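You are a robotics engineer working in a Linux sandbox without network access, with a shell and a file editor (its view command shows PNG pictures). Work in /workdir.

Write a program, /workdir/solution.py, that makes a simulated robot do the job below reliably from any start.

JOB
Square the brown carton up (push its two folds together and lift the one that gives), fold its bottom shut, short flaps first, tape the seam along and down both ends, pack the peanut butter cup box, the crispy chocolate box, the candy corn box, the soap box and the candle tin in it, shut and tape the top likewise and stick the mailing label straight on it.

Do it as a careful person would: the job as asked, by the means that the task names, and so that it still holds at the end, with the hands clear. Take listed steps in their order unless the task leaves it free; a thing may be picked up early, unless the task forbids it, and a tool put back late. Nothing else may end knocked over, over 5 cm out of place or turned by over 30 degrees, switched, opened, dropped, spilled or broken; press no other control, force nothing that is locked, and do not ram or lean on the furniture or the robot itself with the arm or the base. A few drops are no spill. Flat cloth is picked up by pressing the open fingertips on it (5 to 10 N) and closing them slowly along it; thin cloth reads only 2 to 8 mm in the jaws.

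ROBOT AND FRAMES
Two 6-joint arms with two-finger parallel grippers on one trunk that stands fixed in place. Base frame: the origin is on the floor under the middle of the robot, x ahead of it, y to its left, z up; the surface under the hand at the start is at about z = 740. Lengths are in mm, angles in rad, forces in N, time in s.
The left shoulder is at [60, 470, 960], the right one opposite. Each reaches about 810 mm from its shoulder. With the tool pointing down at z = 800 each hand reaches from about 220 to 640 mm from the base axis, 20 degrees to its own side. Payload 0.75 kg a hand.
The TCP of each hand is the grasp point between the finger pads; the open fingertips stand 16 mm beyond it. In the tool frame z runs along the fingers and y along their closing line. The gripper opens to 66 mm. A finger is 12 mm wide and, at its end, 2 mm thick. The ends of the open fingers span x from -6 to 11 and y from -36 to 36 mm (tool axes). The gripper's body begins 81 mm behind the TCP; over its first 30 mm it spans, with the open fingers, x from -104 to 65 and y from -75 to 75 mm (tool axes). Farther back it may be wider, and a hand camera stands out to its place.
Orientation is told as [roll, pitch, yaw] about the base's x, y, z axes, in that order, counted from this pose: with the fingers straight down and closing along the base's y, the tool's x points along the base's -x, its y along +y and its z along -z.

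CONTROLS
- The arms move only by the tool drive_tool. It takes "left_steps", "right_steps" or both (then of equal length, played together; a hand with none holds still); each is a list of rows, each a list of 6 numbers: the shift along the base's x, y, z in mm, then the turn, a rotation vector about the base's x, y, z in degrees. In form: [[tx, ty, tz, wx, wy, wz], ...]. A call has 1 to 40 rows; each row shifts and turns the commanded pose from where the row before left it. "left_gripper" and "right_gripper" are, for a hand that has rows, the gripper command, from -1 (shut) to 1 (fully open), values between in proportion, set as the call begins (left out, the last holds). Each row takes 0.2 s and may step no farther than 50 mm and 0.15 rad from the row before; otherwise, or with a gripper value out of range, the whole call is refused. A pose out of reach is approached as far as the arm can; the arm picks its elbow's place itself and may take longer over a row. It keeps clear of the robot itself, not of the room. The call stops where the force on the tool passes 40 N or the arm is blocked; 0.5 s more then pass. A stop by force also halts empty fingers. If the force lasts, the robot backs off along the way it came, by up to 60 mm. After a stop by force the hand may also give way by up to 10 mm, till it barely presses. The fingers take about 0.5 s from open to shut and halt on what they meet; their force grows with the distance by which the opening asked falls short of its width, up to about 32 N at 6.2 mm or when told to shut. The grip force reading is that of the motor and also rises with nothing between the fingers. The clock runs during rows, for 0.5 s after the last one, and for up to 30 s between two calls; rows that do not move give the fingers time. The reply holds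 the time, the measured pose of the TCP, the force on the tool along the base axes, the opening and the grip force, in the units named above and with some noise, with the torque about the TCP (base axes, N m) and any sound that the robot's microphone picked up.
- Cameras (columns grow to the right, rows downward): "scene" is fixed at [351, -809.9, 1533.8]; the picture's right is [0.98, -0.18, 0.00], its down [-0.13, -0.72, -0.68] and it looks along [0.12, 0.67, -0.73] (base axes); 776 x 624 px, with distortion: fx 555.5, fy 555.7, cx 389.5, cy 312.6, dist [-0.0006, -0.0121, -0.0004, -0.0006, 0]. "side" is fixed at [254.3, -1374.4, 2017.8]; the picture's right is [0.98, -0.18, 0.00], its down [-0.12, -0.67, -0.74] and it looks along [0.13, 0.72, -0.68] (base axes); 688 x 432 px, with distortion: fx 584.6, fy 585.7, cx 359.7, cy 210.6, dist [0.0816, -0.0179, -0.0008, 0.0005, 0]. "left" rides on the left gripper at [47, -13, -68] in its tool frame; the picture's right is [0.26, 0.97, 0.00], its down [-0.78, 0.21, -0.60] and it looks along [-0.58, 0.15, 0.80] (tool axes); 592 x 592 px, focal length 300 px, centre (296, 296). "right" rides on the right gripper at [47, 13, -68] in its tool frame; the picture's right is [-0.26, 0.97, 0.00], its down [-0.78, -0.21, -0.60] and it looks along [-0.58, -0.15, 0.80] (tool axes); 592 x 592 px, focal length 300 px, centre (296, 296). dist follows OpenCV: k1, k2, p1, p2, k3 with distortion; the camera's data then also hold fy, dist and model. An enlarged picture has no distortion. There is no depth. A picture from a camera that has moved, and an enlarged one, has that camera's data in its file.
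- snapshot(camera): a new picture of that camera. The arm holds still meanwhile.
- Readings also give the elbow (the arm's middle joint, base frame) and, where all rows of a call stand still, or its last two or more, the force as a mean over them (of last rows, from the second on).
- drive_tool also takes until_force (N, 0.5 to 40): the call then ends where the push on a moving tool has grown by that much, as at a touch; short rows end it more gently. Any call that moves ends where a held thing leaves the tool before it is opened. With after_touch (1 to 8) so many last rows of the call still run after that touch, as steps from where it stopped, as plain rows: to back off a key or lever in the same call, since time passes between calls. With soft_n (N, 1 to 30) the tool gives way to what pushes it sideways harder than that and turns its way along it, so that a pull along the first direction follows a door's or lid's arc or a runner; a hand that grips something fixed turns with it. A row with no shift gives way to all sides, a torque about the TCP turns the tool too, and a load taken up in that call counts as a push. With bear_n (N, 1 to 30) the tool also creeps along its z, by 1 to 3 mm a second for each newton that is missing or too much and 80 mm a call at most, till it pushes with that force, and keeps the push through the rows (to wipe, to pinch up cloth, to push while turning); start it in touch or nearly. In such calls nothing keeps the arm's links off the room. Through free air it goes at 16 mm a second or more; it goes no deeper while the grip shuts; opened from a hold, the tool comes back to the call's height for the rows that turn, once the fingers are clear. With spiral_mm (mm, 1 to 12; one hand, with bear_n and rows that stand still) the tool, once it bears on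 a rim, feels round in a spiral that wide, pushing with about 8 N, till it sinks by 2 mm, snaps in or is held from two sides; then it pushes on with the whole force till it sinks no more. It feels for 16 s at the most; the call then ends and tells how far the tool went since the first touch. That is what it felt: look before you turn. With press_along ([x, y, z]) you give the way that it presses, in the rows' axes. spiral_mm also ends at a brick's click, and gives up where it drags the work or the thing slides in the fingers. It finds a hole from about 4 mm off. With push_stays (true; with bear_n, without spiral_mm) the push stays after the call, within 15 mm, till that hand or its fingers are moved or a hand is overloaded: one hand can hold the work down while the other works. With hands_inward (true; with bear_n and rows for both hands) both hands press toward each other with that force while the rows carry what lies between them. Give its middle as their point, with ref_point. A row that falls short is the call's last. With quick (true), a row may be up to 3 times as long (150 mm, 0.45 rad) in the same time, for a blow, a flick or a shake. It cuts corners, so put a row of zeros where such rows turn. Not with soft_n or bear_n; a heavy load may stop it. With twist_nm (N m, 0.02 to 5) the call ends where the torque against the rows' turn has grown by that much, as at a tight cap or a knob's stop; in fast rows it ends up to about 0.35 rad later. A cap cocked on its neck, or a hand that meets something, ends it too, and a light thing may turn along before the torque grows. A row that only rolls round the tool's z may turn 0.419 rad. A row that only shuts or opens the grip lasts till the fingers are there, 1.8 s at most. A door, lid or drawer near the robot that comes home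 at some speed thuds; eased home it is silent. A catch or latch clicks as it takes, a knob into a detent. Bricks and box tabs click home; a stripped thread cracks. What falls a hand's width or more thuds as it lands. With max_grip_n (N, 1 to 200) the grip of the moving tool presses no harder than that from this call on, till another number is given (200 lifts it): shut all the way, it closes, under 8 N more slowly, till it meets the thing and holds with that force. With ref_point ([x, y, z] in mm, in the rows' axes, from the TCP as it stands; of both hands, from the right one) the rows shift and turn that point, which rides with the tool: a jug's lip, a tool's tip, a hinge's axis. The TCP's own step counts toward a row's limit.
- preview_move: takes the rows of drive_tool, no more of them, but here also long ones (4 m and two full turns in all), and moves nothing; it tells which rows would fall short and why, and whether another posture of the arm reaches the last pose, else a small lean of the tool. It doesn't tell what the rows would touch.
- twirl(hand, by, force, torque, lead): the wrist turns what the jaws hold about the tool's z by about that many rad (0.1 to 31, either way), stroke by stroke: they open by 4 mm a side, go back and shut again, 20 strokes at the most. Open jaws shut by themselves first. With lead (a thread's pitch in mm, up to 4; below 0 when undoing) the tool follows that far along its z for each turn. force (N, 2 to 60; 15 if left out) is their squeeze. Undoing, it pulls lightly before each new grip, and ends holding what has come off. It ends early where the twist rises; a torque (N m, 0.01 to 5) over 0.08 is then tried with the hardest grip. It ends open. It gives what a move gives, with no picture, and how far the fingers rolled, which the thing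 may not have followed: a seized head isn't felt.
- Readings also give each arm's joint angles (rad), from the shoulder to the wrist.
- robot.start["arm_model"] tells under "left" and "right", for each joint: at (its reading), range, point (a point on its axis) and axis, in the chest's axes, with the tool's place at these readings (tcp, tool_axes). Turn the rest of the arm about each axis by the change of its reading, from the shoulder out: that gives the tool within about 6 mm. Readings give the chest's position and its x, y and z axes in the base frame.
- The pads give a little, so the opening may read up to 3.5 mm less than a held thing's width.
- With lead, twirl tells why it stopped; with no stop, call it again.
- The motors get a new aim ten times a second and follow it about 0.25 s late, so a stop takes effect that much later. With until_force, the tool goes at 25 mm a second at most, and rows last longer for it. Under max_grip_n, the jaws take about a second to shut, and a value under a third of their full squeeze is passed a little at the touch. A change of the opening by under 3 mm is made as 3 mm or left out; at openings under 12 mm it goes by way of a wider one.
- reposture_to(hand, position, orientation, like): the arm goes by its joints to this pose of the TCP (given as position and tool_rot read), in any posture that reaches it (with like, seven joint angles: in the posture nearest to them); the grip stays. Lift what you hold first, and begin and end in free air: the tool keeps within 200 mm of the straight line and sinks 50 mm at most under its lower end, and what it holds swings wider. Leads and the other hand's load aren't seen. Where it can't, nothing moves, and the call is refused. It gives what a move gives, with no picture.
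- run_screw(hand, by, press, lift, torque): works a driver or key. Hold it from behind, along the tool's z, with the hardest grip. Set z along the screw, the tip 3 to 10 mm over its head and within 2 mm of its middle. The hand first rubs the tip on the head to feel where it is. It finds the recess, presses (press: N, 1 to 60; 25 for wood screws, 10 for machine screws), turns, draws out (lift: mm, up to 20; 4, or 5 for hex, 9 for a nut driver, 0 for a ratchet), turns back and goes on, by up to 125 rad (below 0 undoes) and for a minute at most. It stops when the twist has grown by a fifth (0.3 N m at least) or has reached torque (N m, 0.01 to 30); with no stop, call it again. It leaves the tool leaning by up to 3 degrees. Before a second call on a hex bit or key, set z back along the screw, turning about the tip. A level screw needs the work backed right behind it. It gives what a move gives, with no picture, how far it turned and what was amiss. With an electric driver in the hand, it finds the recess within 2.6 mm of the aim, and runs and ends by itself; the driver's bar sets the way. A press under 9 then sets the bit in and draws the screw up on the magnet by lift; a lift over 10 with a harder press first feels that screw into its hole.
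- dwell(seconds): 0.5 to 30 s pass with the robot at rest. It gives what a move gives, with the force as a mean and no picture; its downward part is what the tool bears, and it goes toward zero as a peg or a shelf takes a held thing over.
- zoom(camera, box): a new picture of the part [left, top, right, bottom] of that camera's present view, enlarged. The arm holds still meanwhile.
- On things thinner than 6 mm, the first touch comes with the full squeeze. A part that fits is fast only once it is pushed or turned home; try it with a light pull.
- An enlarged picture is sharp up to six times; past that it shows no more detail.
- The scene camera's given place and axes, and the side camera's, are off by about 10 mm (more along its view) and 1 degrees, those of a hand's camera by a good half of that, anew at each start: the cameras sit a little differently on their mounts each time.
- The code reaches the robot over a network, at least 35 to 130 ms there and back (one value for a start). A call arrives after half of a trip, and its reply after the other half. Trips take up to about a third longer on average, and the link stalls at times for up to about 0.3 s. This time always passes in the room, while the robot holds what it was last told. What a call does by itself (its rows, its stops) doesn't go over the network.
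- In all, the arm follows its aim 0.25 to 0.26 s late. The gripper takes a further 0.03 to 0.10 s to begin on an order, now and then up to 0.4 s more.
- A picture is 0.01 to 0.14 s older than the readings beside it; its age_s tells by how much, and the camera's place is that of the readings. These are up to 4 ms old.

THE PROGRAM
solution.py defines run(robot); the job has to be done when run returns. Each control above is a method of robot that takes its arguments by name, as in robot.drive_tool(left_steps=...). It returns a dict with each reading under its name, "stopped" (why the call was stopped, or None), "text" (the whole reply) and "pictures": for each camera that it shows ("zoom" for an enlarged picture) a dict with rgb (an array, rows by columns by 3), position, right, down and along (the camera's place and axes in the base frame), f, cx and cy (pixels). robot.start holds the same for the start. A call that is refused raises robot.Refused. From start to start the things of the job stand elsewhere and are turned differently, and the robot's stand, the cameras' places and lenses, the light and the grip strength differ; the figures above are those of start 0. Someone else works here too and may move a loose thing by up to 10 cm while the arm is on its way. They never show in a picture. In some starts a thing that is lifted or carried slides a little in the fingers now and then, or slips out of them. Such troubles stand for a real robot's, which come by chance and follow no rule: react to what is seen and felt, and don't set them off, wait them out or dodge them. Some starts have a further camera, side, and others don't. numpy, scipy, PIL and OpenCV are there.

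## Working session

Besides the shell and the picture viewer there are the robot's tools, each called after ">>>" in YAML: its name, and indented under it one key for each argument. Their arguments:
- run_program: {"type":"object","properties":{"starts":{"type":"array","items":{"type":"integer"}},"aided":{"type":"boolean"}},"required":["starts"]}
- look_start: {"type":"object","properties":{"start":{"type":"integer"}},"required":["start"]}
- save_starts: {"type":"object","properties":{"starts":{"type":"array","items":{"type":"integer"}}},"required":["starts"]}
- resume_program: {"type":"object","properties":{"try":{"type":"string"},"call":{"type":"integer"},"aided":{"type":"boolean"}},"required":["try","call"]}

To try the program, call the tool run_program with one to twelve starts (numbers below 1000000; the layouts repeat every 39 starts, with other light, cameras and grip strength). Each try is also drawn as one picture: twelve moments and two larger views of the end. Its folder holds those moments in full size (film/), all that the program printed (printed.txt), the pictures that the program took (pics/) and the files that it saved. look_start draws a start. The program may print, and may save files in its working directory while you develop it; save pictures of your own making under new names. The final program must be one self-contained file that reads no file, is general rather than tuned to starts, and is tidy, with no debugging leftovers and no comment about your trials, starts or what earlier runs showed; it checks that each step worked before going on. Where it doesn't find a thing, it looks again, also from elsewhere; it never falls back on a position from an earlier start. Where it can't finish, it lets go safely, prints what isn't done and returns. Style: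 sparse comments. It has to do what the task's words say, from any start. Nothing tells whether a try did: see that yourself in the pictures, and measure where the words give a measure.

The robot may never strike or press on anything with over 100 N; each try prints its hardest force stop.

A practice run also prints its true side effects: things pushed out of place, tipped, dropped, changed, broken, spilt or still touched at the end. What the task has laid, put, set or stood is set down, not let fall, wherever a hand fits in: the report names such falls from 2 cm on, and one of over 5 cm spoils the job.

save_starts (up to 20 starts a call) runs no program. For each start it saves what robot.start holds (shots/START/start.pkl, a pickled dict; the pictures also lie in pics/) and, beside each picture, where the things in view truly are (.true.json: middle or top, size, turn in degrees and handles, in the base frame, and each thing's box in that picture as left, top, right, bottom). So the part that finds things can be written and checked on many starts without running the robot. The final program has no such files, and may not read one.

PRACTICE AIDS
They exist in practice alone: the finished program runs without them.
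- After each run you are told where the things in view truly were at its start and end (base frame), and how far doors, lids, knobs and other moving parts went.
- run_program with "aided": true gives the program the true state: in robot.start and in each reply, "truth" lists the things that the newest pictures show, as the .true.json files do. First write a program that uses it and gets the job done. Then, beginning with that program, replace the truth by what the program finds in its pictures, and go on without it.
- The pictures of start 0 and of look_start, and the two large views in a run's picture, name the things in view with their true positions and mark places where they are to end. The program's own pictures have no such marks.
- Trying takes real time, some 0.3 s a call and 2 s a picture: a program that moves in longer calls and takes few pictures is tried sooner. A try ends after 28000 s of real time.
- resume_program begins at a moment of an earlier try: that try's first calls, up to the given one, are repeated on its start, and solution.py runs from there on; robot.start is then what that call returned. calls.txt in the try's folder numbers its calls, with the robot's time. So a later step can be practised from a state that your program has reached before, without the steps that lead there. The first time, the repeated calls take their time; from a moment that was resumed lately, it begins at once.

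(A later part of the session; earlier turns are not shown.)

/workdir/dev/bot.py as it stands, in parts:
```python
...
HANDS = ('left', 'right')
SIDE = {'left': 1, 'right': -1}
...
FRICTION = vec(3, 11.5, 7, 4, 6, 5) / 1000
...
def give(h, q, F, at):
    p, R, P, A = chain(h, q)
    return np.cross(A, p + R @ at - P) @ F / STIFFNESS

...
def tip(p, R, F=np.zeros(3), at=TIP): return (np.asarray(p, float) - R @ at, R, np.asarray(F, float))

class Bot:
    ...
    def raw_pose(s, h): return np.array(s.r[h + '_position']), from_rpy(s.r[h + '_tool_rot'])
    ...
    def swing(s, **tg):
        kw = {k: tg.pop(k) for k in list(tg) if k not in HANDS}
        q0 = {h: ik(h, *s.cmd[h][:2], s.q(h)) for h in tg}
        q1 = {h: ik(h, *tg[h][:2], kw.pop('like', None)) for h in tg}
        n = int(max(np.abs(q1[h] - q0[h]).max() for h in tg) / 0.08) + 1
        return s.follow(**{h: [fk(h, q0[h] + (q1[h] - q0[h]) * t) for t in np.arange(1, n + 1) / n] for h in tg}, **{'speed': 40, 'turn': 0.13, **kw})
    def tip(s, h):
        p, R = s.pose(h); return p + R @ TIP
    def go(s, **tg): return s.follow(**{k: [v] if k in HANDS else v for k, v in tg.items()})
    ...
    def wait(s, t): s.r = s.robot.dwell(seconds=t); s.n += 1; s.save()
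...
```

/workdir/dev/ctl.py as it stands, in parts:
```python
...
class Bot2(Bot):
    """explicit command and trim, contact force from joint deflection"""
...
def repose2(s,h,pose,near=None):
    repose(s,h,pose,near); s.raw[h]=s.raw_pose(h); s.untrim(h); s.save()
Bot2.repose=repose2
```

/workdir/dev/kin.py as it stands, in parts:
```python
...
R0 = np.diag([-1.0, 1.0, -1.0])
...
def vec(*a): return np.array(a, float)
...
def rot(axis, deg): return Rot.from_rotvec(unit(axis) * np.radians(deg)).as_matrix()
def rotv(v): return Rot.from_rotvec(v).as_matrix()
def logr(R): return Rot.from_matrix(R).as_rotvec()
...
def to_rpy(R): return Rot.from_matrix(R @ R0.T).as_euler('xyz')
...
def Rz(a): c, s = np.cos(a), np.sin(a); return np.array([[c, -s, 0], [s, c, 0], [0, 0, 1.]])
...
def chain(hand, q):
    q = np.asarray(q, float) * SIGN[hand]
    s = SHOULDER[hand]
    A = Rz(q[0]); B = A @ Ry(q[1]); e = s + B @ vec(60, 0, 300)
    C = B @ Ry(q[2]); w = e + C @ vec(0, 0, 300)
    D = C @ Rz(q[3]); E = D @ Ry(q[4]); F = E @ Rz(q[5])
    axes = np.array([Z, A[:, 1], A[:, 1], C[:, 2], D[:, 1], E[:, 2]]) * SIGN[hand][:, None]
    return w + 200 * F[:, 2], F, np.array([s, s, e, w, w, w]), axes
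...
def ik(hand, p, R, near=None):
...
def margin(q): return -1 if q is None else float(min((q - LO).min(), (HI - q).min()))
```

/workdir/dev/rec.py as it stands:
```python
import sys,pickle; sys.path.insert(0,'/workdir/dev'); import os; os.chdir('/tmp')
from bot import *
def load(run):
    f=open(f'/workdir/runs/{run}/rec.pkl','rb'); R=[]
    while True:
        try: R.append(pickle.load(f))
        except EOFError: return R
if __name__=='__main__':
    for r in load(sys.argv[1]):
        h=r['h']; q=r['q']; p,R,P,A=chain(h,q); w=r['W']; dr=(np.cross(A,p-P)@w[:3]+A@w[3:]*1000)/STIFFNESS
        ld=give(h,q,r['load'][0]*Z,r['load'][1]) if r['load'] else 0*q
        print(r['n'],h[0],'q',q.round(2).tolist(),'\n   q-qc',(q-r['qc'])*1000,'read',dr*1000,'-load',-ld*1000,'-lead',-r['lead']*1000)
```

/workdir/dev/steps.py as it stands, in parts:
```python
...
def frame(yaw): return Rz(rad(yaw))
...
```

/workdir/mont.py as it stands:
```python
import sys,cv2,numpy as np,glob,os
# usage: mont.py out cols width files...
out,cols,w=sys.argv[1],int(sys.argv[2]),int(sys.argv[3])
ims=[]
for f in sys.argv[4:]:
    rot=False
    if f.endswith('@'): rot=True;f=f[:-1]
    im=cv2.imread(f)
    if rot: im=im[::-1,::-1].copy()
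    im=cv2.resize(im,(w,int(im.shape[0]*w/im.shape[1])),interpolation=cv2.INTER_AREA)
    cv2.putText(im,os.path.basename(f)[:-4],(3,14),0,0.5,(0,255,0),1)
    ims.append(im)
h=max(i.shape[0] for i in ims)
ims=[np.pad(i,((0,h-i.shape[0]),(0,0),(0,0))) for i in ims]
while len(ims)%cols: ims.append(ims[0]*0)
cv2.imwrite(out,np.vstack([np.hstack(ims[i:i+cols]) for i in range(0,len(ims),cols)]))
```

View /workdir/v/a.png

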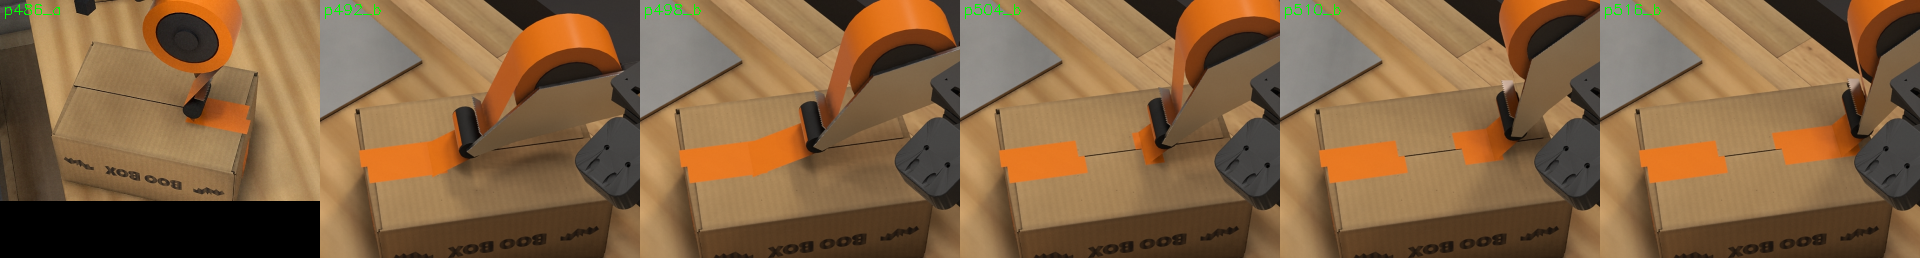

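```bash
cd /workdir
ls runs/036_start16/*.png; python3 mont.py v/a.png 3 592 runs/036_start16/p2*_r.png runs/036_start16/p2*_l.png runs/053_start16/p486_a.png
cat > /tmp/f.py <<'E'
import sys; sys.path.insert(0,'/workdir/dev')
from rec import *
rows=[]
s=pickle.load(open('/workdir/runs/048_start16/st/445','rb')); pa,Ra=s[2]['right']; pm,Rm=fk('right',s[4]['qright'])
for run,ns in (('050_start16',[451,452,453,454,455,456,457,458,459,460,461,470,471]),('053_start16',[475,476,483,487,488,491,493,494,497,499,500,503,505,506,509,511,512,515])):
    for r in load(run):
        if r['h']=='right' and r['n'] in ns:
            qc=r['qc']
            if run[:3]=='050':
                p,R=fk('right',qc); qc=ik('right',p+pm-pa,R@Ra.T@Rm,qc)
            q=r['q']+r['cal'][:6]; d=r['q']-qc
            # d = -give(mZ,com) - friction
            g0=give('right',q,Z,np.zeros(3)); A=np.column_stack([g0]+[give('right',q,Z,e)-g0 for e in np.eye(3)])
            rows.append((r['n'],A,d,r['lead']))
A=np.vstack([-r[1]/FRICTION[:,None] for r in rows]); y=np.concatenate([(r[2]+.7*r[3])/FRICTION for r in rows])
x=np.linalg.lstsq(A,y,rcond=None)[0]; print(x[0],x[1:]/x[0], np.array([[0.652,0,0.758],[0,-1,0],[0.758,0,-0.652]]).T@(x[1:]/x[0]))
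for n,A,d,l in rows: print(n,(d+A@x)*1000,-l*1000)
E
python3 /tmp/f.py
```

```text
runs/036_start16/film.png
runs/036_start16/p212_down.png
runs/036_start16/p219_r.png
runs/036_start16/p220_l.png
-3.220348681828925 [  86.8   -5.8 -341.5] [-202.3    5.8  288.4]
451 [ -1.5  15.8  24.2  11.6 -14.7 -28.4] [ 3.  11.5  7.  -4.  -6.   5. ]
452 [ 10.1  21.6  -5.3 -29.5  16.4  43.7] [ -3.  -11.5   7.   -4.   -6.   -5. ]
453 [ 10.5  37.8 -34.6 -17.9  32.   36.7] [ -3.  -11.5   7.    4.   -6.   -5. ]
454 [  7.1  52.2 -17.9  10.7  28.1  26.3] [-3.  11.5 -7.   4.  -6.  -5. ]
455 [ 15.6  24.7  -9.8 -31.2  26.6  64. ] [  3.  -11.5   7.   -4.   -6.    5. ]
456 [ 12.6  26.4 -16.  -17.5  17.3  31.1] [  3.  -11.5   7.   -4.   -6.   -5. ]
457 [  5.9  64.  -30.8 -23.4  25.3  43.4] [-3.  11.5 -7.  -4.   6.   5. ]
458 [ 16.2  52.2  -6.2 -20.9  11.4  38.3] [ 3.  11.5  7.   4.  -6.  -5. ]
459 [ 17.1  42.5 -16.5 -22.7  16.8  41.3] [ 3.  11.5  7.   4.  -6.  -5. ]
460 [ 13.7  46.1 -31.2 -24.   23.2  47.6] [ 3.  11.5 -7.   4.   6.   5. ]
461 [  9.9  53.5 -23.3 -25.4  14.1  46.5] [-3.  11.5 -7.   4.   6.   5. ]
470 [ 14.4  31.6 -29.1 -20.2  24.7  34.9] [  3.  -11.5   7.   -4.   -6.    5. ]
471 [  8.1  68.5 -36.8 -11.4  28.3  33.7] [-3.  11.5  7.   4.  -6.  -5. ]
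475 [ 12.1  61.4 -36.1 -11.5  47.   40.4] [-3.  11.5 -7.   4.   6.  -5. ]
476 [ 12.7  59.7 -36.4  -4.8  47.3  31.3] [-3.  11.5 -7.   4.   6.  -5. ]
483 [  7.3  54.3 -14.8 -11.8  33.2  32. ] [-3.  11.5  7.  -4.  -6.   5. ]
487 [ 0.7 20.9 -7.8 -0.9 18.7 14. ] [ -3.  -11.5   7.    4.   -6.   -5. ]
488 [  5.2  29.9 -28.3  -4.1  25.3  15.1] [  3.  -11.5  -7.   -4.    6.   -5. ]
491 [ -1.   64.5 -22.6 -10.   21.6  26.7] [-3.  11.5 -7.  -4.   6.   5. ]
493 [  5.9  69.1 -32.3 -13.8  31.9  22.6] [ 3.  11.5 -7.  -4.   6.   5. ]
494 [  0.5  37.1 -31.3  -2.   22.1  11.7] [ -3.  -11.5  -7.    4.    6.   -5. ]
497 [  3.9  59.6 -22.  -13.7  16.5  18.9] [ 3.  11.5  7.  -4.  -6.   5. ]
499 [  5.7  65.4 -32.4 -16.2  29.6  20.1] [ 3.  11.5 -7.  -4.   6.   5. ]
500 [  1.3  42.5 -32.7   0.2  27.3   9.6] [ -3.  -11.5  -7.    4.    6.   -5. ]
503 [  5.2  57.9 -19.7 -12.   19.3  22.5] [ 3.  11.5  7.  -4.  -6.   5. ]
505 [  8.3  70.6 -38.7 -14.4  39.1  16.5] [ 3.  11.5 -7.  -4.   6.   5. ]
506 [  0.5  45.9 -39.7  -6.6  35.5   0.5] [ -3.  -11.5  -7.    4.    6.   -5. ]
509 [  5.6  57.  -37.3 -10.1  32.6   8.8] [ 3.  11.5  7.  -4.  -6.   5. ]
511 [  2.3  42.7 -39.7  -8.3  38.2   0.5] [-3.  11.5 -7.  -4.   6.  -5. ]
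512 [  7.6  38.1 -47.7  -6.9  40.9   8.8] [  3.  -11.5  -7.    4.    6.   -5. ]
515 [  0.1  54.2 -35.4 -16.6  31.    8.9] [-3.  11.5  7.  -4.  -6.   5. ]
```

View /workdir/v/a.png

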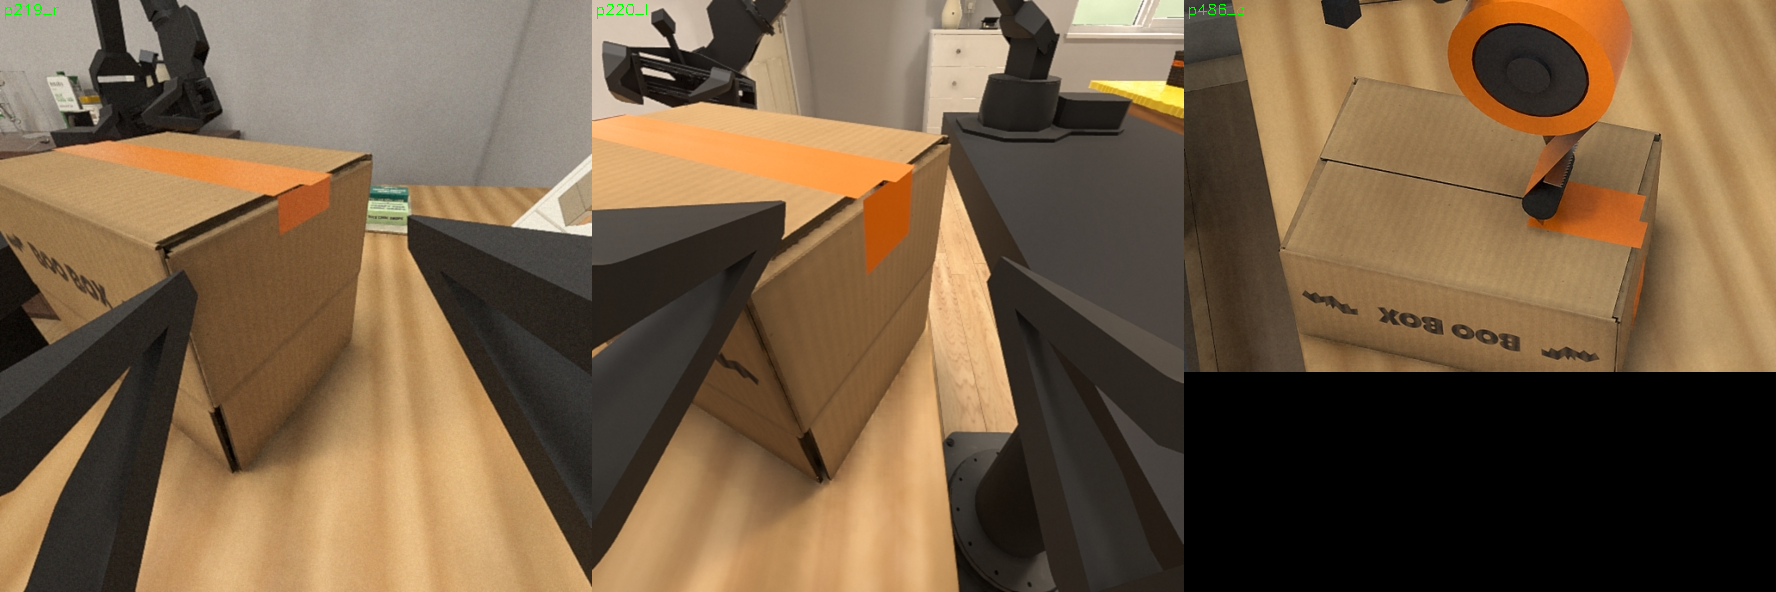

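```bash
cd /workdir; cat > /tmp/f.py <<'E'
import sys; sys.path.insert(0,'/workdir/dev')
from rec import *
rows=[]
for run,ns in (('050_start16',[451,452,453,454,455,456,457,458,459,460,461,470,471]),('053_start16',[475,476,483,487,488,491,493,494,497,499,500,503,505,506,509,511,512,515])):
    for r in load(run):
        if r['h']=='right' and r['n'] in ns: rows.append((run,r))
A=[];y=[]
for run,r in rows:
    R=fk('right',r['q']+r['cal'][:6])[1]; A.append(np.column_stack([np.cross(R@e,-Z) for e in np.eye(3)])); y.append(r['W'][3:]*1000)
x=np.linalg.lstsq(np.vstack(A),np.concatenate(y),rcond=None)[0]; print('m*com',x, 'Fz',np.mean([r['W'][2] for _,r in rows]), 'model',4.1*rows[0][1]['load'][1])
print((np.concatenate(y)-np.vstack(A)@x).reshape(-1,3)[::3].T)
# joint fit with free cartesian offset (raw of 050) 
s=pickle.load(open('/workdir/runs/048_start16/st/445','rb')); pa,Ra=s[2]['right']; pm,Rm=fk('right',s[4]['qright']); print(pm-pa,logr(Ra.T@Rm)*1000)
allr=[('050',r) for r in load('050_start16') if r['n'] in (446,447,448,449)]+[(a[:3],r) for a,r in rows]
def res(x,show=False):
    o=[]
    for run,r in allr:
        p,R=fk('right',r['qc'])
        if run=='053': p=p-(pm-pa); R=R@Rm.T@Ra
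        qc=ik('right',p+x[:3],R@rotv(x[3:6]/1000),r['qc']); q=r['q']+r['cal'][:6]
        d=r['q']-qc
        if r['load']: d=d+give('right',q,x[6]*Z,x[7:10])
        if show: print(r['n'],d*1000,-r['lead']*1000)
        o.append((d+.7*r['lead'])/FRICTION)
    return np.concatenate(o)
f=least_squares(res,np.r_[np.zeros(6),4.1,rows[0][1]['load'][1]],loss='soft_l1'); print(f.x); res(f.x,True)
E
python3 /tmp/f.py
```

```text
m*com [264.2 -50.  193.1] Fz -5.04516129032258 model [196.7 -64.  146.7]
[[  9.  112.1 -65.  -54.6 -58.8  92.2  40.4 -10.5  44.   69.9 100.8]
 [-77.3  13.8  85.6  99.5 143.  -76.1 -17.  -14.1  97.4  -0.1 -21. ]
 [ 60.  110.   70.   50.   60.   90.    0.  130.  120.  140.  110. ]]
[ 0.1 -2.1 -7. ] [-16.3 -16.1   5.9]
[   0.2    0.4   -0.2    1.3   -0.8    7.7   13.9   12.8    3.8 -181.4]
446 [-0.6 -0.8  2.5 -2.  -2.7 -3. ] [ -0.  -11.5  -7.    4.   -6.   -5. ]
447 [ -2.7  20.2  14.6  12.    7.5 -19. ] [-3.  11.5  7.  -4.   6.   5. ]
448 [ -2.   20.8  15.5 -12.9   5.3   3.2] [-3.  11.5  7.  -4.   6.   5. ]
449 [-0.5  0.8 15.   6.1 -2.2 -9.3] [ -3.  -11.5   7.    4.   -6.   -5. ]
451 [ -2.2  17.6   5.5  -6.2  -5.7 -18.6] [ 3.  11.5  7.  -4.  -6.   5. ]
452 [ -2.3 -16.8  13.   -4.8   0.4  -6.6] [ -3.  -11.5   7.   -4.   -6.   -5. ]
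453 [ -2.  -15.5  11.    0.5   1.5  -5.6] [ -3.  -11.5   7.    4.   -6.   -5. ]
454 [-5.4 16.6 -6.1  0.  -4.5 -4.5] [-3.  11.5 -7.   4.  -6.  -5. ]
455 [  1.9 -13.6   7.5  -5.5   2.2   5.3] [  3.  -11.5   7.   -4.   -6.    5. ]
456 [  1.4 -23.7  24.3  -0.2  -7.1  -6.3] [  3.  -11.5   7.   -4.   -6.   -5. ]
457 [ -5.5  28.8 -17.2   1.   15.2   1.8] [-3.  11.5 -7.  -4.   6.   5. ]
458 [ 4.9 13.8 12.6  1.1 -1.8 -1.2] [ 3.  11.5  7.   4.  -6.  -5. ]
459 [ 5.8  3.1  3.9 -1.4  2.7  2. ] [ 3.  11.5  7.   4.  -6.  -5. ]
460 [  2.3   8.8 -14.6  -2.1  11.3   7.4] [ 3.  11.5 -7.   4.   6.   5. ]
461 [-1.5 16.7 -7.3 -2.9  2.6  6. ] [-3.  11.5 -7.   4.   6.   5. ]
470 [  2.8 -10.6  -2.5  -3.1   7.5  -1.8] [  3.  -11.5   7.   -4.   -6.    5. ]
471 [-4.1  7.4 24.3  5.7 -8.  -7.1] [-3.  11.5  7.   4.  -6.  -5. ]
475 [ -1.   21.9 -16.    8.4  15.   -4.1] [-3.  11.5 -7.   4.   6.  -5. ]
476 [  0.1  21.1 -18.2   5.4  13.2  -5.2] [-3.  11.5 -7.   4.   6.  -5. ]
483 [-3.3 10.6 10.8 -5.3 -4.4 10.8] [-3.  11.5  7.  -4.  -6.   5. ]
487 [ -0.9 -20.7  11.4   3.7  -4.3  -6.4] [ -3.  -11.5   7.    4.   -6.   -5. ]
488 [  3.4  -9.7 -10.9  -0.9   1.7  -5.9] [  3.  -11.5  -7.   -4.    6.   -5. ]
491 [-2.2 21.8 -2.1 -3.3 -1.7  6.6] [-3.  11.5 -7.  -4.   6.   5. ]
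493 [  3.4  24.9 -10.1  -9.8   6.    5.4] [ 3.  11.5 -7.  -4.   6.   5. ]
494 [ -1.9  -5.5 -10.7   1.5  -3.6  -5.6] [ -3.  -11.5  -7.    4.    6.   -5. ]
497 [ 2.1 12.3  3.7 -5.2 -9.1  3.4] [ 3.  11.5  7.  -4.  -6.   5. ]
499 [  2.5  18.   -6.1 -11.2   0.7   7.2] [ 3.  11.5 -7.  -4.   6.   5. ]
500 [-1.8 -3.2 -8.2  5.  -1.2 -3.2] [ -3.  -11.5  -7.    4.    6.   -5. ]
503 [ 2.8  6.5 12.  -1.7 -9.5 12.1] [ 3.  11.5  7.  -4.  -6.   5. ]
505 [ 3.5 20.5 -7.2 -8.6  4.6  9.4] [ 3.  11.5 -7.  -4.   6.   5. ]
506 [ -4.1  -2.6 -10.   -1.9   1.6  -6.3] [ -3.  -11.5  -7.    4.    6.   -5. ]
509 [ 1.7  3.1 -0.4  0.5 -2.2  4.3] [ 3.  11.5  7.  -4.  -6.   5. ]
511 [ -1.5 -10.7  -3.2   2.    3.4  -3.5] [-3.  11.5 -7.  -4.   6.  -5. ]
512 [  3.8 -13.5 -13.9   2.4   6.5   4.1] [  3.  -11.5  -7.    4.    6.   -5. ]
515 [-3.  -3.8  7.8 -2.8 -4.7  7.4] [-3.  11.5  7.  -4.  -6.   5. ]
```

```bash
cd /workdir; cat > /tmp/f.py <<'E'
import sys; sys.path.insert(0,'/workdir/dev')
from rec import *
s=pickle.load(open('/workdir/runs/048_start16/st/445','rb')); pa,Ra=s[2]['right']; pm,Rm=fk('right',s[4]['qright'])
D=[];T=[];Q=[];L=[];N=[]
for run in ('050','053'):
    for r in load(run+'_start16'):
        if r['h']!='right': continue
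        p,R=fk('right',r['qc'])
        if run=='053': p=p-(pm-pa); R=R@Rm.T@Ra
        qc=ik('right',p,R,r['qc']); q=r['q']; p,R,P,A=chain('right',q+r['cal'][:6]); w=r['W']
        D.append((q-qc)*1000); T.append((np.cross(A,p-P)@w[:3]+A@w[3:]*1000)/1000); Q.append(q); L.append(-r['lead']*1000); N.append(r['n'])
D,T,Q,L=map(np.array,(D,T,Q,L))
im=np.full((600,1200,3),255,np.uint8)
for j in range(6):
    A=np.c_[D[:,j],np.ones(len(D))]; x=np.linalg.lstsq(A,T[:,j],rcond=None)[0]; print(j,'K %.1f off %.2f rms %.2f of %.2f'%(x[0]*1000,x[1],np.std(A@x-T[:,j]),np.std(T[:,j])),'d range',D[:,j].min().round(),D[:,j].max().round(),'T range',T[:,j].min().round(1),T[:,j].max().round(1))
    for d,t,l in zip(D[:,j],T[:,j],L[:,j]):
        cv2.circle(im,(int(j%3*400+200+d/np.abs(D[:,j]).max()*180),int(j//3*300+150-t/np.abs(T[:,j]).max()*130)),3,(255,0,0) if l>0 else (0,0,255),-1)
    cv2.line(im,(j%3*400+200,j//3*300+10),(j%3*400+200,j//3*300+290),0); cv2.line(im,(j%3*400+10,j//3*300+150),(j%3*400+390,j//3*300+150),0)
cv2.imwrite('/workdir/v/a.png',im)
E
python3 /tmp/f.py
```

```text
0 K 72.2 off 0.01 rms 0.61 of 1.21 d range -58.0 7.0 T range -4.8 1.6
1 K 79.0 off -0.45 rms 1.40 of 1.97 d range -6.0 58.0 T range -4.2 4.3
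2 K 97.0 off -0.50 rms 1.00 of 1.47 d range -3.0 42.0 T range -2.2 3.8
3 K 54.9 off -0.08 rms 0.40 of 0.93 d range -40.0 25.0 T range -2.1 1.4
4 K -15.2 off -0.17 rms 1.13 of 1.13 d range -13.0 14.0 T range -3.4 2.1
5 K 9.5 off -0.01 rms 0.08 of 0.33 d range -107.0 34.0 T range -1.0 0.3
```

View /workdir/v/a.png

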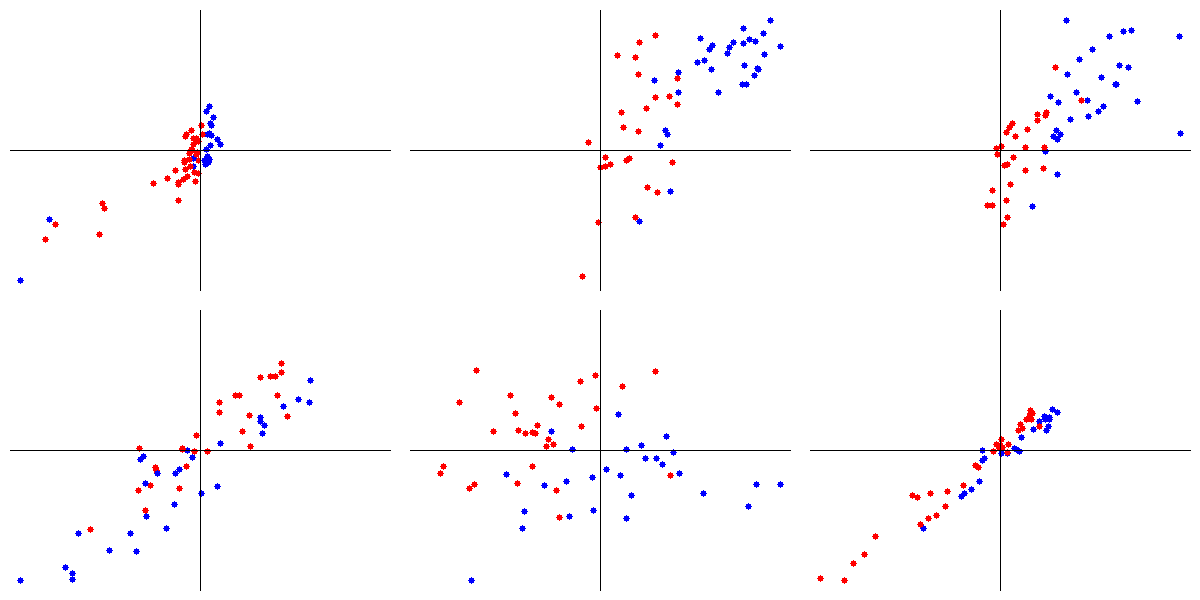

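```bash
cd /workdir
sed -i 's/repose(s,h,pose,near); s.raw\[h\]=s.raw_pose(h); s.untrim/repose(s,h,pose,near); s.untrim/' dev/ctl.py
cat > solution.py <<'E'
import sys; sys.path.insert(0,'/workdir/dev')
from ctl import *
import bot,ctl,lay
def run(robot):
    b=Bot2(robot); rng=np.random.default_rng(1); out=[]
    b.mem['cams']={}
    def note(kind):
        for h in HANDS: out.append(dict(kind=kind,h=h,q=ik(h,*b.raw_pose(h),b.q(h)),qc=ik(h,*b.raw[h],b.q(h)),lead=b.mem.get('lead'+h,np.zeros(6)),W=np.r_[b.r[h+'_force'],b.r[h+'_ft_torque']],p=b.raw_pose(h)[0]))
        pickle.dump(out,open('id.pkl','wb'))
    note('start')
    for i in range(26):
        P={}
        for h in HANDS:
            while True:
                p=vec(rng.uniform(300,560),SIDE[h]*rng.uniform(170,420),rng.uniform(960,1060)); R=Rz(rng.uniform(-.8,.8))@rotv(rng.uniform(-.6,.6,3)*(1,1,0))@R0; q=ik(h,p,R)
                if margin(q)>.2 and q[2]>.8 and q[4]>.5: break
            P[h]=(p,R)
        b.swing(**P); note('free')
    T={t['name']:t for t in robot.start['truth']}
    c=T['brown carton']; F=frame(c['yaw']+90); c=vec(*c['centre'])+F@vec(0,-85,0)
    for spots,tilt in (({'left':(20,235),'right':(175,-120)},0),({'left':(175,120),'right':(170,-170)},10)):
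        P={h:tip((c+F@vec(*spots[h],0))*(1,1,0)+Z*745,rot(Y,-tilt)@R0) for h in HANDS}
        b.swing(**{h:(P[h][0]+Z*80,P[h][1]) for h in HANDS},left_gripper=0,right_gripper=0); b.go(**P,speed=10); note('touch')
        for d in ((0,0,-12),(0,0,-22),(0,0,-30),(0,18,-26),(0,32,-26),(0,15,-26),(0,-18,-26),(0,-32,-26),(0,-15,-26),(12,0,-26),(22,0,-26),(8,0,-26),(-12,0,-24),(-20,0,-22),(-8,0,-22),(0,0,-18),(0,0,-8),(0,0,10)):
            try:
                b.go(**{h:(P[h][0]+vec(*d),P[h][1]) for h in HANDS},speed=5); b.wait(.5); note('press')
            except RuntimeError: pass
        b.go(**{h:(P[h][0]+Z*80,P[h][1]) for h in HANDS})
E
echo ok
```

```text
ok
```

>>> run_program:
  starts: [16,63]
  aided: true

```text
start 16: the program crashed; ended at 94 s after 26 calls; force stops 0; side effects: none; picture: runs/054_start16/film.png
truly, at the start (base frame, mm): brown carton middle [439.0, 75.0, 742.0], turned -90.0 degrees; peanut butter cup box middle [611.0, 437.0, 760.0], turned -6.0 degrees; brown carton inside top [394.0, 75.0, 828.0], turned -90.0 degrees; crispy chocolate box middle [601.0, 345.0, 759.0], turned -4.0 degrees; candy corn box middle [477.0, 452.0, 761.0], turned -9.0 degrees; soap box middle [472.0, 359.0, 761.0], turned -6.0 degrees; candle tin middle [384.0, 408.0, 764.0], turned -96.0 degrees; mailing label middle [464.0, -469.0, 821.0], turned -90.0 degrees; brown carton back bottom flap middle [345.0, -95.0, 752.0], turned to 0.0 degrees (shut 90.0, open 0.0); brown carton front bottom flap middle [345.0, 75.0, 742.0], turned to 0.0 degrees (shut 90.0, open 0.0); brown carton left bottom flap middle [349.0, 110.0, 749.0], turned to 0.0 degrees (shut 90.0, open 0.0); brown carton back wall middle [439.0, -95.0, 752.0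], turned to 178.0 degrees (shut 90.0, open 0.0); brown carton right bottom flap middle [349.0, -130.0, 745.0], turned to -0.0 degrees (shut 90.0, open 0.0); brown carton left wall middle [439.0, 110.0, 749.0], turned to 2.0 degrees (shut 90.0, open 0.0); brown carton right wall middle [439.0, -130.0, 745.0], turned to 2.0 degrees (shut 90.0, open 0.0); brown carton back top flap middle [533.0, -95.0, 752.0], turned to 0.0 degrees (shut 90.0, open 0.0)
truly, at the end (base frame, mm): brown carton middle [439.0, 75.0, 742.0], turned -90.0 degrees; peanut butter cup box middle [611.0, 437.0, 760.0], turned -6.0 degrees; brown carton inside top [394.0, 75.0, 828.0], turned -90.0 degrees; crispy chocolate box middle [601.0, 345.0, 759.0], turned -4.0 degrees; candy corn box middle [477.0, 452.0, 761.0], turned -9.0 degrees; soap box middle [472.0, 359.0, 761.0], turned -6.0 degrees; candle tin middle [384.0, 408.0, 764.0], turned -96.0 degrees; mailing label middle [464.0, -469.0, 821.0], turned -90.0 degrees; treat board middle [512.0, 403.0, 743.0], turned -96.0 degrees; black tape gun middle [458.0, -326.0, 775.0], turned 0.0 degrees; brown carton left wall middle [439.0, 110.0, 749.0], turned to 2.0 degrees (shut 90.0, open 0.0); brown carton left bottom flap middle [349.0, 110.0, 749.0], turned to 0.0 degrees (shut 90.0, open 0.0); label feeder middle [490.0, -469.0, 783.0], turned -90.0 degrees; tool board middle [459.0, -395.0, 743.0], turned -90.0 degrees; brown carton left top flap middle [529.0, 110.0, 749.0], turned to 0.0 degrees (shut 90.0, open 0.0); brown carton front bottom flap middle [345.0, 75.0, 742.0], turned to 0.0 degrees (shut 90.0, open 0.0)
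truly, parts that move: brown carton back bottom flap turns from 90 (shut) to 0 (open) degrees: 0 at the start, 0 to 0 on the way, 0 at the end; brown carton front bottom flap turns from 90 (shut) to 0 (open) degrees: 0 at the start, 0 to 0 on the way, 0 at the end; brown carton left bottom flap turns from 90 (shut) to 0 (open) degrees: 0 at the start, 0 to 0 on the way, 0 at the end; brown carton back wall turns from 90 (shut) to 0 (open) degrees: 178 at the start, 178 to 178 on the way, 178 at the end; brown carton right bottom flap turns from 90 (shut) to 0 (open) degrees: -0 at the start, -0 to -0 on the way, -0 at the end; brown carton left wall turns from 90 (shut) to 0 (open) degrees: 2 at the start, 2 to 2 on the way, 2 at the end; brown carton right wall turns from 90 (shut) to 0 (open) degrees: 2 at the start, 2 to 2 on the way, 2 at the end; brown carton back top flap turns from 90 (shut) to 0 (open) degrees: 0 at the start, 0 to 0 on the way, 0 at the end
Traceback (most recent call last):
  File "solution.py", line 23, in run
    b.swing(**{h:(P[h][0]+Z*80,P[h][1]) for h in HANDS},left_gripper=0,right_gripper=0); b.go(**P,speed=10); note('touch')
    ~~~~~~~^^^^^^^^^^^^^^^^^^^^^^^^^^^^^^^^^^^^^^^^^^^^^^^^^^^^^^^^^^^^^^^^^^^^^^^^^^^^
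  File "/workdir/dev/bot.py", line 128, in swing
    n = int(max(np.abs(q1[h] - q0[h]).max() for h in tg) / 0.08) + 1
            ~~~^^^^^^^^^^^^^^^^^^^^^^^^^^^^^^^^^^^^^^^^^
  File "/workdir/dev/bot.py", line 128, in <genexpr>
    n = int(max(np.abs(q1[h] - q0[h]).max() for h in tg) / 0.08) + 1
                       ~~~~~~^~~~~~~
TypeError: unsupported operand type(s) for -: 'NoneType' and 'float'

start 63: the program crashed; ended at 90 s after 26 calls; force stops 0; side effects: none; picture: runs/054_start63/film.png
truly, at the start (base frame, mm): brown carton middle [439.0, 75.0, 742.0], turned -90.0 degrees; peanut butter cup box middle [592.0, 317.0, 760.0], turned -72.0 degrees; brown carton inside top [394.0, 75.0, 828.0], turned -90.0 degrees; crispy chocolate box middle [504.0, 288.0, 759.0], turned -70.0 degrees; candy corn box middle [550.0, 445.0, 761.0], turned -75.0 degrees; soap box middle [463.0, 412.0, 761.0], turned -72.0 degrees; candle tin middle [471.0, 512.0, 764.0], turned -162.0 degrees; mailing label middle [464.0, -469.0, 821.0], turned -90.0 degrees; brown carton back bottom flap middle [345.0, -95.0, 752.0], turned to 0.0 degrees (shut 90.0, open 0.0); brown carton right bottom flap middle [349.0, -130.0, 745.0], turned to -0.0 degrees (shut 90.0, open 0.0); brown carton front bottom flap middle [345.0, 75.0, 742.0], turned to 0.0 degrees (shut 90.0, open 0.0); brown carton left bottom flap middle [349.0, 110.0, 749.0], turned to 0.0 degrees (shut 90.0, open 0.0); brown carton back wall middle [439.0, -95.0, 752.0], turned to 178.0 degrees (shut 90.0, open 0.0); brown carton right wall middle [439.0, -130.0, 745.0], turned to 2.0 degrees (shut 90.0, open 0.0); brown carton left wall middle [439.0, 110.0, 749.0], turned to 2.0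 degrees (shut 90.0, open 0.0); treat board middle [520.0, 393.0, 743.0], turned -162.0 degrees
truly, at the end (base frame, mm): brown carton middle [439.0, 75.0, 742.0], turned -90.0 degrees; peanut butter cup box middle [592.0, 317.0, 760.0], turned -72.0 degrees; brown carton inside top [394.0, 75.0, 828.0], turned -90.0 degrees; crispy chocolate box middle [504.0, 288.0, 759.0], turned -70.0 degrees; candy corn box middle [550.0, 445.0, 761.0], turned -75.0 degrees; soap box middle [463.0, 412.0, 761.0], turned -72.0 degrees; candle tin middle [471.0, 512.0, 764.0], turned -162.0 degrees; mailing label middle [464.0, -469.0, 821.0], turned -90.0 degrees; black tape gun middle [458.0, -326.0, 775.0], turned 0.0 degrees; treat board middle [520.0, 393.0, 743.0], turned -162.0 degrees; brown carton left wall middle [439.0, 110.0, 749.0], turned to 2.0 degrees (shut 90.0, open 0.0); brown carton left bottom flap middle [349.0, 110.0, 749.0], turned to 0.0 degrees (shut 90.0, open 0.0); label feeder middle [490.0, -469.0, 783.0], turned -90.0 degrees; tool board middle [459.0, -395.0, 743.0], turned -90.0 degrees; brown carton left top flap middle [529.0, 110.0, 749.0], turned to 0.0 degrees (shut 90.0, open 0.0); brown carton front bottom flap middle [345.0, 75.0, 742.0], turned to 0.0 degrees (shut 90.0, open 0.0)
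truly, parts that move: brown carton back bottom flap turns from 90 (shut) to 0 (open) degrees: 0 at the start, 0 to 0 on the way, 0 at the end; brown carton right bottom flap turns from 90 (shut) to 0 (open) degrees: -0 at the start, -0 to -0 on the way, -0 at the end; brown carton front bottom flap turns from 90 (shut) to 0 (open) degrees: 0 at the start, 0 to 0 on the way, 0 at the end; brown carton left bottom flap turns from 90 (shut) to 0 (open) degrees: 0 at the start, 0 to 0 on the way, 0 at the end; brown carton back wall turns from 90 (shut) to 0 (open) degrees: 178 at the start, 178 to 178 on the way, 178 at the end; brown carton right wall turns from 90 (shut) to 0 (open) degrees: 2 at the start, 2 to 2 on the way, 2 at the end; brown carton left wall turns from 90 (shut) to 0 (open) degrees: 2 at the start, 2 to 2 on the way, 2 at the end; brown carton left top flap turns from 90 (shut) to 0 (open) degrees: 0 at the start, 0 to 0 on the way, 0 at the end
Traceback (most recent call last):
  File "solution.py", line 23, in run
    b.swing(**{h:(P[h][0]+Z*80,P[h][1]) for h in HANDS},left_gripper=0,right_gripper=0); b.go(**P,speed=10); note('touch')
    ~~~~~~~^^^^^^^^^^^^^^^^^^^^^^^^^^^^^^^^^^^^^^^^^^^^^^^^^^^^^^^^^^^^^^^^^^^^^^^^^^^^
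  File "/workdir/dev/bot.py", line 128, in swing
    n = int(max(np.abs(q1[h] - q0[h]).max() for h in tg) / 0.08) + 1
            ~~~^^^^^^^^^^^^^^^^^^^^^^^^^^^^^^^^^^^^^^^^^
  File "/workdir/dev/bot.py", line 128, in <genexpr>
    n = int(max(np.abs(q1[h] - q0[h]).max() for h in tg) / 0.08) + 1
                       ~~~~~~^~~~~~~
TypeError: unsupported operand type(s) for -: 'NoneType' and 'float'
```

```bash
cd /workdir; cat > /tmp/f.py <<'E'
import sys; sys.path.insert(0,'/workdir/dev')
from rec import *
for run in ('054_start16','054_start63'):
  D=pickle.load(open(f'/workdir/runs/{run}/id.pkl','rb'))
  for h in HANDS:
    R=[r for r in D if r['h']==h and r['kind']=='free']; d=np.array([(r['q']-r['qc'])*1000 for r in R]); s=-np.sign([r['lead'] for r in R]); print(run,h)
    for j in range(6):
        G=[]
        for r in R:
            p,Rr,P,A=chain(h,r['q']); G.append([np.cross(A[j],x-P[j])@-Z/1000*(j>=k) for x,k in ((P[3],0),(P[2],0),(p-100*Rr[:,2],3))])
        G=np.array(G); cols={1:[0,1],2:[0],3:[2],4:[2]}.get(j,[])
        A=np.c_[s[:,j],np.ones(len(R))]; x=np.linalg.lstsq(A,d[:,j],rcond=None)[0]; o='  J%d fric %.1f off %.1f rms %.1f'%(j+1,*x,np.std(A@x-d[:,j]))
        if cols: A=np.c_[s[:,j],np.ones(len(R)),G[:,cols[:1]]]; x=np.linalg.lstsq(A,d[:,j],rcond=None)[0]; o+=' | with gravity '+str(x)+' rms %.1f'%np.std(A@x-d[:,j])
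        print(o)
E
python3 /tmp/f.py
cat > solution.py <<'E'
import sys; sys.path.insert(0,'/workdir/dev')
from ctl import *
def run(robot):
    b=Bot2(robot,'054_start16',26); out=[]
    def note(kind):
        for h in HANDS: out.append(dict(kind=kind,h=h,q=ik(h,*b.raw_pose(h),b.q(h)),qc=ik(h,*b.raw[h],b.q(h)),lead=b.mem.get('lead'+h,np.zeros(6)),W=np.r_[b.r[h+'_force'],b.r[h+'_ft_torque']],p=b.raw_pose(h)[0]))
        pickle.dump(out,open('id.pkl','wb'))
    for spots,R in (({'left':(450,230),'right':(500,-235)},R0),({'left':(330,250),'right':(320,-232)},rot(Y,-10)@Rz(.7)@R0)):
        P={h:tip(vec(*spots[h],745),R) for h in HANDS}
        b.swing(**{h:(P[h][0]+Z*80,P[h][1]) for h in HANDS},left_gripper=-1,right_gripper=-1); b.go(**P,speed=10); note('touch')
        for d in ((0,0,-12),(0,0,-22),(0,0,-30),(0,18,-26),(0,32,-26),(0,15,-26),(0,-18,-26),(0,-32,-26),(0,-15,-26),(12,0,-26),(22,0,-26),(8,0,-26),(-12,0,-24),(-20,0,-22),(-8,0,-22),(0,0,-18),(0,0,-8),(0,0,10)):
            try:
                b.go(**{h:(P[h][0]+vec(*d),P[h][1]) for h in HANDS},speed=5); b.wait(.5); note('press')
            except RuntimeError: pass
        b.go(**{h:(P[h][0]+Z*80,P[h][1]) for h in HANDS})
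E
python3 dev/mock.py
```

```text
054_start16 left
  J1 fric 1.9 off -0.1 rms 3.4
  J2 fric 9.0 off 3.7 rms 3.2 | with gravity [ 9.8 -2.4 16.9] rms 3.1
  J3 fric 8.7 off 4.6 rms 5.1 | with gravity [8.7 3.2 4.9] rms 5.1
  J4 fric 5.3 off -0.8 rms 6.5 | with gravity [  6.1  -0.9 -35.3] rms 6.5
  J5 fric 5.0 off -1.1 rms 3.7 | with gravity [  5.5  -1.2 -31.3] rms 3.6
  J6 fric 2.4 off 2.3 rms 6.2
054_start16 right
  J1 fric 0.9 off -4.7 rms 4.8
  J2 fric 7.7 off -2.3 rms 10.0 | with gravity [ 13.2 -37.7  90.4] rms 7.8
  J3 fric 7.3 off -11.2 rms 10.3 | with gravity [   9.3  124.5 -464.8] rms 9.7
  J4 fric -1.7 off 13.2 rms 10.0 | with gravity [ -1.3  13.5 -21.5] rms 9.9
  J5 fric 5.3 off 15.0 rms 10.4 | with gravity [ 5.4 15.  -2.8] rms 10.4
  J6 fric 3.5 off -11.7 rms 13.2
054_start63 left
  J1 fric 2.5 off -0.5 rms 4.6
  J2 fric 8.2 off -1.1 rms 3.7 | with gravity [  9.8 -12.5  31.1] rms 3.3
  J3 fric 7.1 off 4.0 rms 5.6 | with gravity [   7.6   60.4 -192.8] rms 5.5
  J4 fric 4.9 off 2.5 rms 7.2 | with gravity [  5.6   2.3 -32.8] rms 7.2
  J5 fric 4.9 off 1.9 rms 4.5 | with gravity [  5.    1.8 -11. ] rms 4.5
  J6 fric 3.0 off 0.3 rms 8.5
054_start63 right
  J1 fric 0.7 off -7.5 rms 5.1
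  J2 fric 10.2 off -4.0 rms 8.2 | with gravity [ 14.  -28.7  63.3] rms 7.0
  J3 fric 11.2 off -0.7 rms 10.4 | with gravity [  12.2   61.1 -211.9] rms 10.2
  J4 fric -0.3 off 13.1 rms 9.0 | with gravity [-0.6 12.9 17.5] rms 9.0
  J5 fric 6.1 off 10.1 rms 11.7 | with gravity [ 5.1  9.8 56.4] rms 11.6
  J6 fric 4.8 off -13.0 rms 10.5
mock ok 80
```

```bash
cd /workdir; cat > /tmp/f.py <<'E'
import sys; sys.path.insert(0,'/workdir/dev')
from rec import *
for run in ('054_start16','054_start63'):
  D=pickle.load(open(f'/workdir/runs/{run}/id.pkl','rb'))
  for h in HANDS:
    S=[r for r in D if r['h']==h and r['kind']=='start'][0]; print(run,h,'start rpy',to_rpy(fk(h,S['q'])[1])*1000,S['p'])
    R=[r for r in D if r['h']==h and r['kind']=='free']
    def res(x):
        o=[]
        for r in R:
            p,Rr=fk(h,r['qc']); qc=ik(h,p+x[:3],Rr@rotv(x[3:6]/1000),r['qc']); p,Rr,P,A=chain(h,r['q'])
            g=np.array([np.cross(A[j],(P[3] if j<3 else p-100*Rr[:,2])-P[j])@-Z/1000 for j in range(6)])
            o.append((r['q']-qc)*1000+np.sign(r['lead'])*x[6:12]-g*np.r_[0,x[12:16],0])
        return np.array(o)
    f=least_squares(lambda x:res(x).ravel(),np.zeros(16),loss='soft_l1'); x=f.x; print('  offset',x[:3],x[3:6],'fric',x[6:12],'grav',x[12:],'rms',res(x).std(0),'med',np.median(np.abs(res(x)),0))
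E
python3 /tmp/f.py
```

```text
054_start16 left start rpy [ 2. 14.  0.] [ 348.3  379.9 1067.5]
  offset [ 0.1 -0.1  4.3] [  3.5 -13.5  -0.5] fric [ 2.5 11.   8.4  4.9  4.9  3.8] grav [38.5 19.6 86.5 13.9] rms [2.2 3.  2.9 2.5 2.8 4. ] med [0.9 2.  1.7 1.4 2.1 2.2]
054_start16 right start rpy [-16.  10.   5.] [351.5  -3.3 953.8]
  offset [ 0.   0.5 12.1] [-21.  -13.1   0.6] fric [ 3.7 12.   8.1  3.1  5.8  3.9] grav [40.9 19.1 84.9 15. ] rms [1.8 3.6 4.4 2.8 3.8 3.4] med [1.3 2.4 1.8 1.4 1.2 1.9]
054_start63 left start rpy [ 7. 12.  0.] [ 401.9  308.  1081.9]
  offset [ 0.1 -0.2  5.7] [  6.9 -13.6  -0.5] fric [3.1 9.9 7.1 4.  4.3 2.4] grav [27.  29.3 84.3 34.3] rms [2.7 2.4 3.9 2.  3.  4.5] med [1.8 1.8 2.4 1.5 2.2 1.6]
054_start63 right start rpy [-14.   7.   7.] [ 286.8  -27.3 1045.1]
  offset [-1.  -1.1  9.4] [-18.5  -8.9  -0.2] fric [ 3.6 12.3 10.2  3.2  4.2  6.3] grav [ 41.7  16.  101.9  49.8] rms [2.8 3.7 4.9 2.4 4.  4.3] med [1.6 1.6 3.1 1.6 2.2 2.2]
```

>>> resume_program:
  try: "054_start16"
  call: 26
  aided: true

```text
start 16: the program ran to its end; ended at 168 s after 50 calls; force stops 28, the hardest at 58 N; side effects: none; picture: runs/055_start16/film.png
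truly, at the start (base frame, mm): brown carton middle [439.0, 75.0, 742.0], turned -90.0 degrees; peanut butter cup box middle [611.0, 437.0, 760.0], turned -6.0 degrees; brown carton inside top [394.0, 75.0, 828.0], turned -90.0 degrees; crispy chocolate box middle [601.0, 345.0, 759.0], turned -4.0 degrees; candy corn box middle [477.0, 452.0, 761.0], turned -9.0 degrees; soap box middle [472.0, 359.0, 761.0], turned -6.0 degrees; candle tin middle [384.0, 408.0, 764.0], turned -96.0 degrees; mailing label middle [464.0, -469.0, 821.0], turned -90.0 degrees; brown carton back bottom flap middle [345.0, -95.0, 752.0], turned to 0.0 degrees (shut 90.0, open 0.0); brown carton front bottom flap middle [345.0, 75.0, 742.0], turned to 0.0 degrees (shut 90.0, open 0.0); brown carton left bottom flap middle [349.0, 110.0, 749.0], turned to 0.0 degrees (shut 90.0, open 0.0); brown carton back wall middle [439.0, -95.0, 752.0], turned to 178.0 degrees (shut 90.0, open 0.0); brown carton right bottom flap middle [349.0, -130.0, 745.0], turned to -0.0 degrees (shut 90.0, open 0.0); brown carton left wall middle [439.0, 110.0, 749.0], turned to 2.0 degrees (shut 90.0, open 0.0); brown carton right wall middle [439.0, -130.0, 745.0], turned to 2.0 degrees (shut 90.0, open 0.0); brown carton back top flap middle [533.0, -95.0, 752.0], turned to 0.0 degrees (shut 90.0, open 0.0)
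truly, at the end (base frame, mm): brown carton middle [439.0, 75.0, 742.0], turned -90.0 degrees; peanut butter cup box middle [611.0, 437.0, 760.0], turned -6.0 degrees; brown carton inside top [394.0, 75.0, 828.0], turned -90.0 degrees; crispy chocolate box middle [601.0, 345.0, 759.0], turned -4.0 degrees; candy corn box middle [477.0, 452.0, 761.0], turned -9.0 degrees; soap box middle [472.0, 359.0, 761.0], turned -6.0 degrees; candle tin middle [384.0, 408.0, 764.0], turned -96.0 degrees; mailing label middle [464.0, -469.0, 821.0], turned -90.0 degrees; brown carton right bottom flap middle [349.0, -130.0, 745.0], turned to -0.0 degrees (shut 90.0, open 0.0); brown carton back bottom flap middle [345.0, -95.0, 752.0], turned to 0.0 degrees (shut 90.0, open 0.0); brown carton left bottom flap middle [349.0, 110.0, 749.0], turned to 0.0 degrees (shut 90.0, open 0.0); brown carton right wall middle [439.0, -130.0, 745.0], turned to 2.0 degrees (shut 90.0, open 0.0); black tape gun middle [458.0, -326.0, 775.0], turned 0.0 degrees; brown carton left wall middle [439.0, 110.0, 749.0], turned to 2.0 degrees (shut 90.0, open 0.0); brown carton back wall middle [439.0, -95.0, 752.0], turned to 178.0 degrees (shut 90.0, open 0.0); brown carton front bottom flap middle [345.0, 75.0, 742.0], turned to 0.0 degrees (shut 90.0, open 0.0)
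truly, parts that move: brown carton back bottom flap turns from 90 (shut) to 0 (open) degrees: 0 at the start, 0 to 0 on the way, 0 at the end; brown carton front bottom flap turns from 90 (shut) to 0 (open) degrees: 0 at the start, 0 to 0 on the way, 0 at the end; brown carton left bottom flap turns from 90 (shut) to 0 (open) degrees: 0 at the start, 0 to 0 on the way, 0 at the end; brown carton back wall turns from 90 (shut) to 0 (open) degrees: 178 at the start, 178 to 178 on the way, 178 at the end; brown carton right bottom flap turns from 90 (shut) to 0 (open) degrees: -0 at the start, -0 to -0 on the way, -0 at the end; brown carton left wall turns from 90 (shut) to 0 (open) degrees: 2 at the start, 2 to 2 on the way, 2 at the end; brown carton right wall turns from 90 (shut) to 0 (open) degrees: 2 at the start, 2 to 2 on the way, 2 at the end; brown carton back top flap turns from 90 (shut) to 0 (open) degrees: 0 at the start, 0 to 0 on the way, 0 at the end
```

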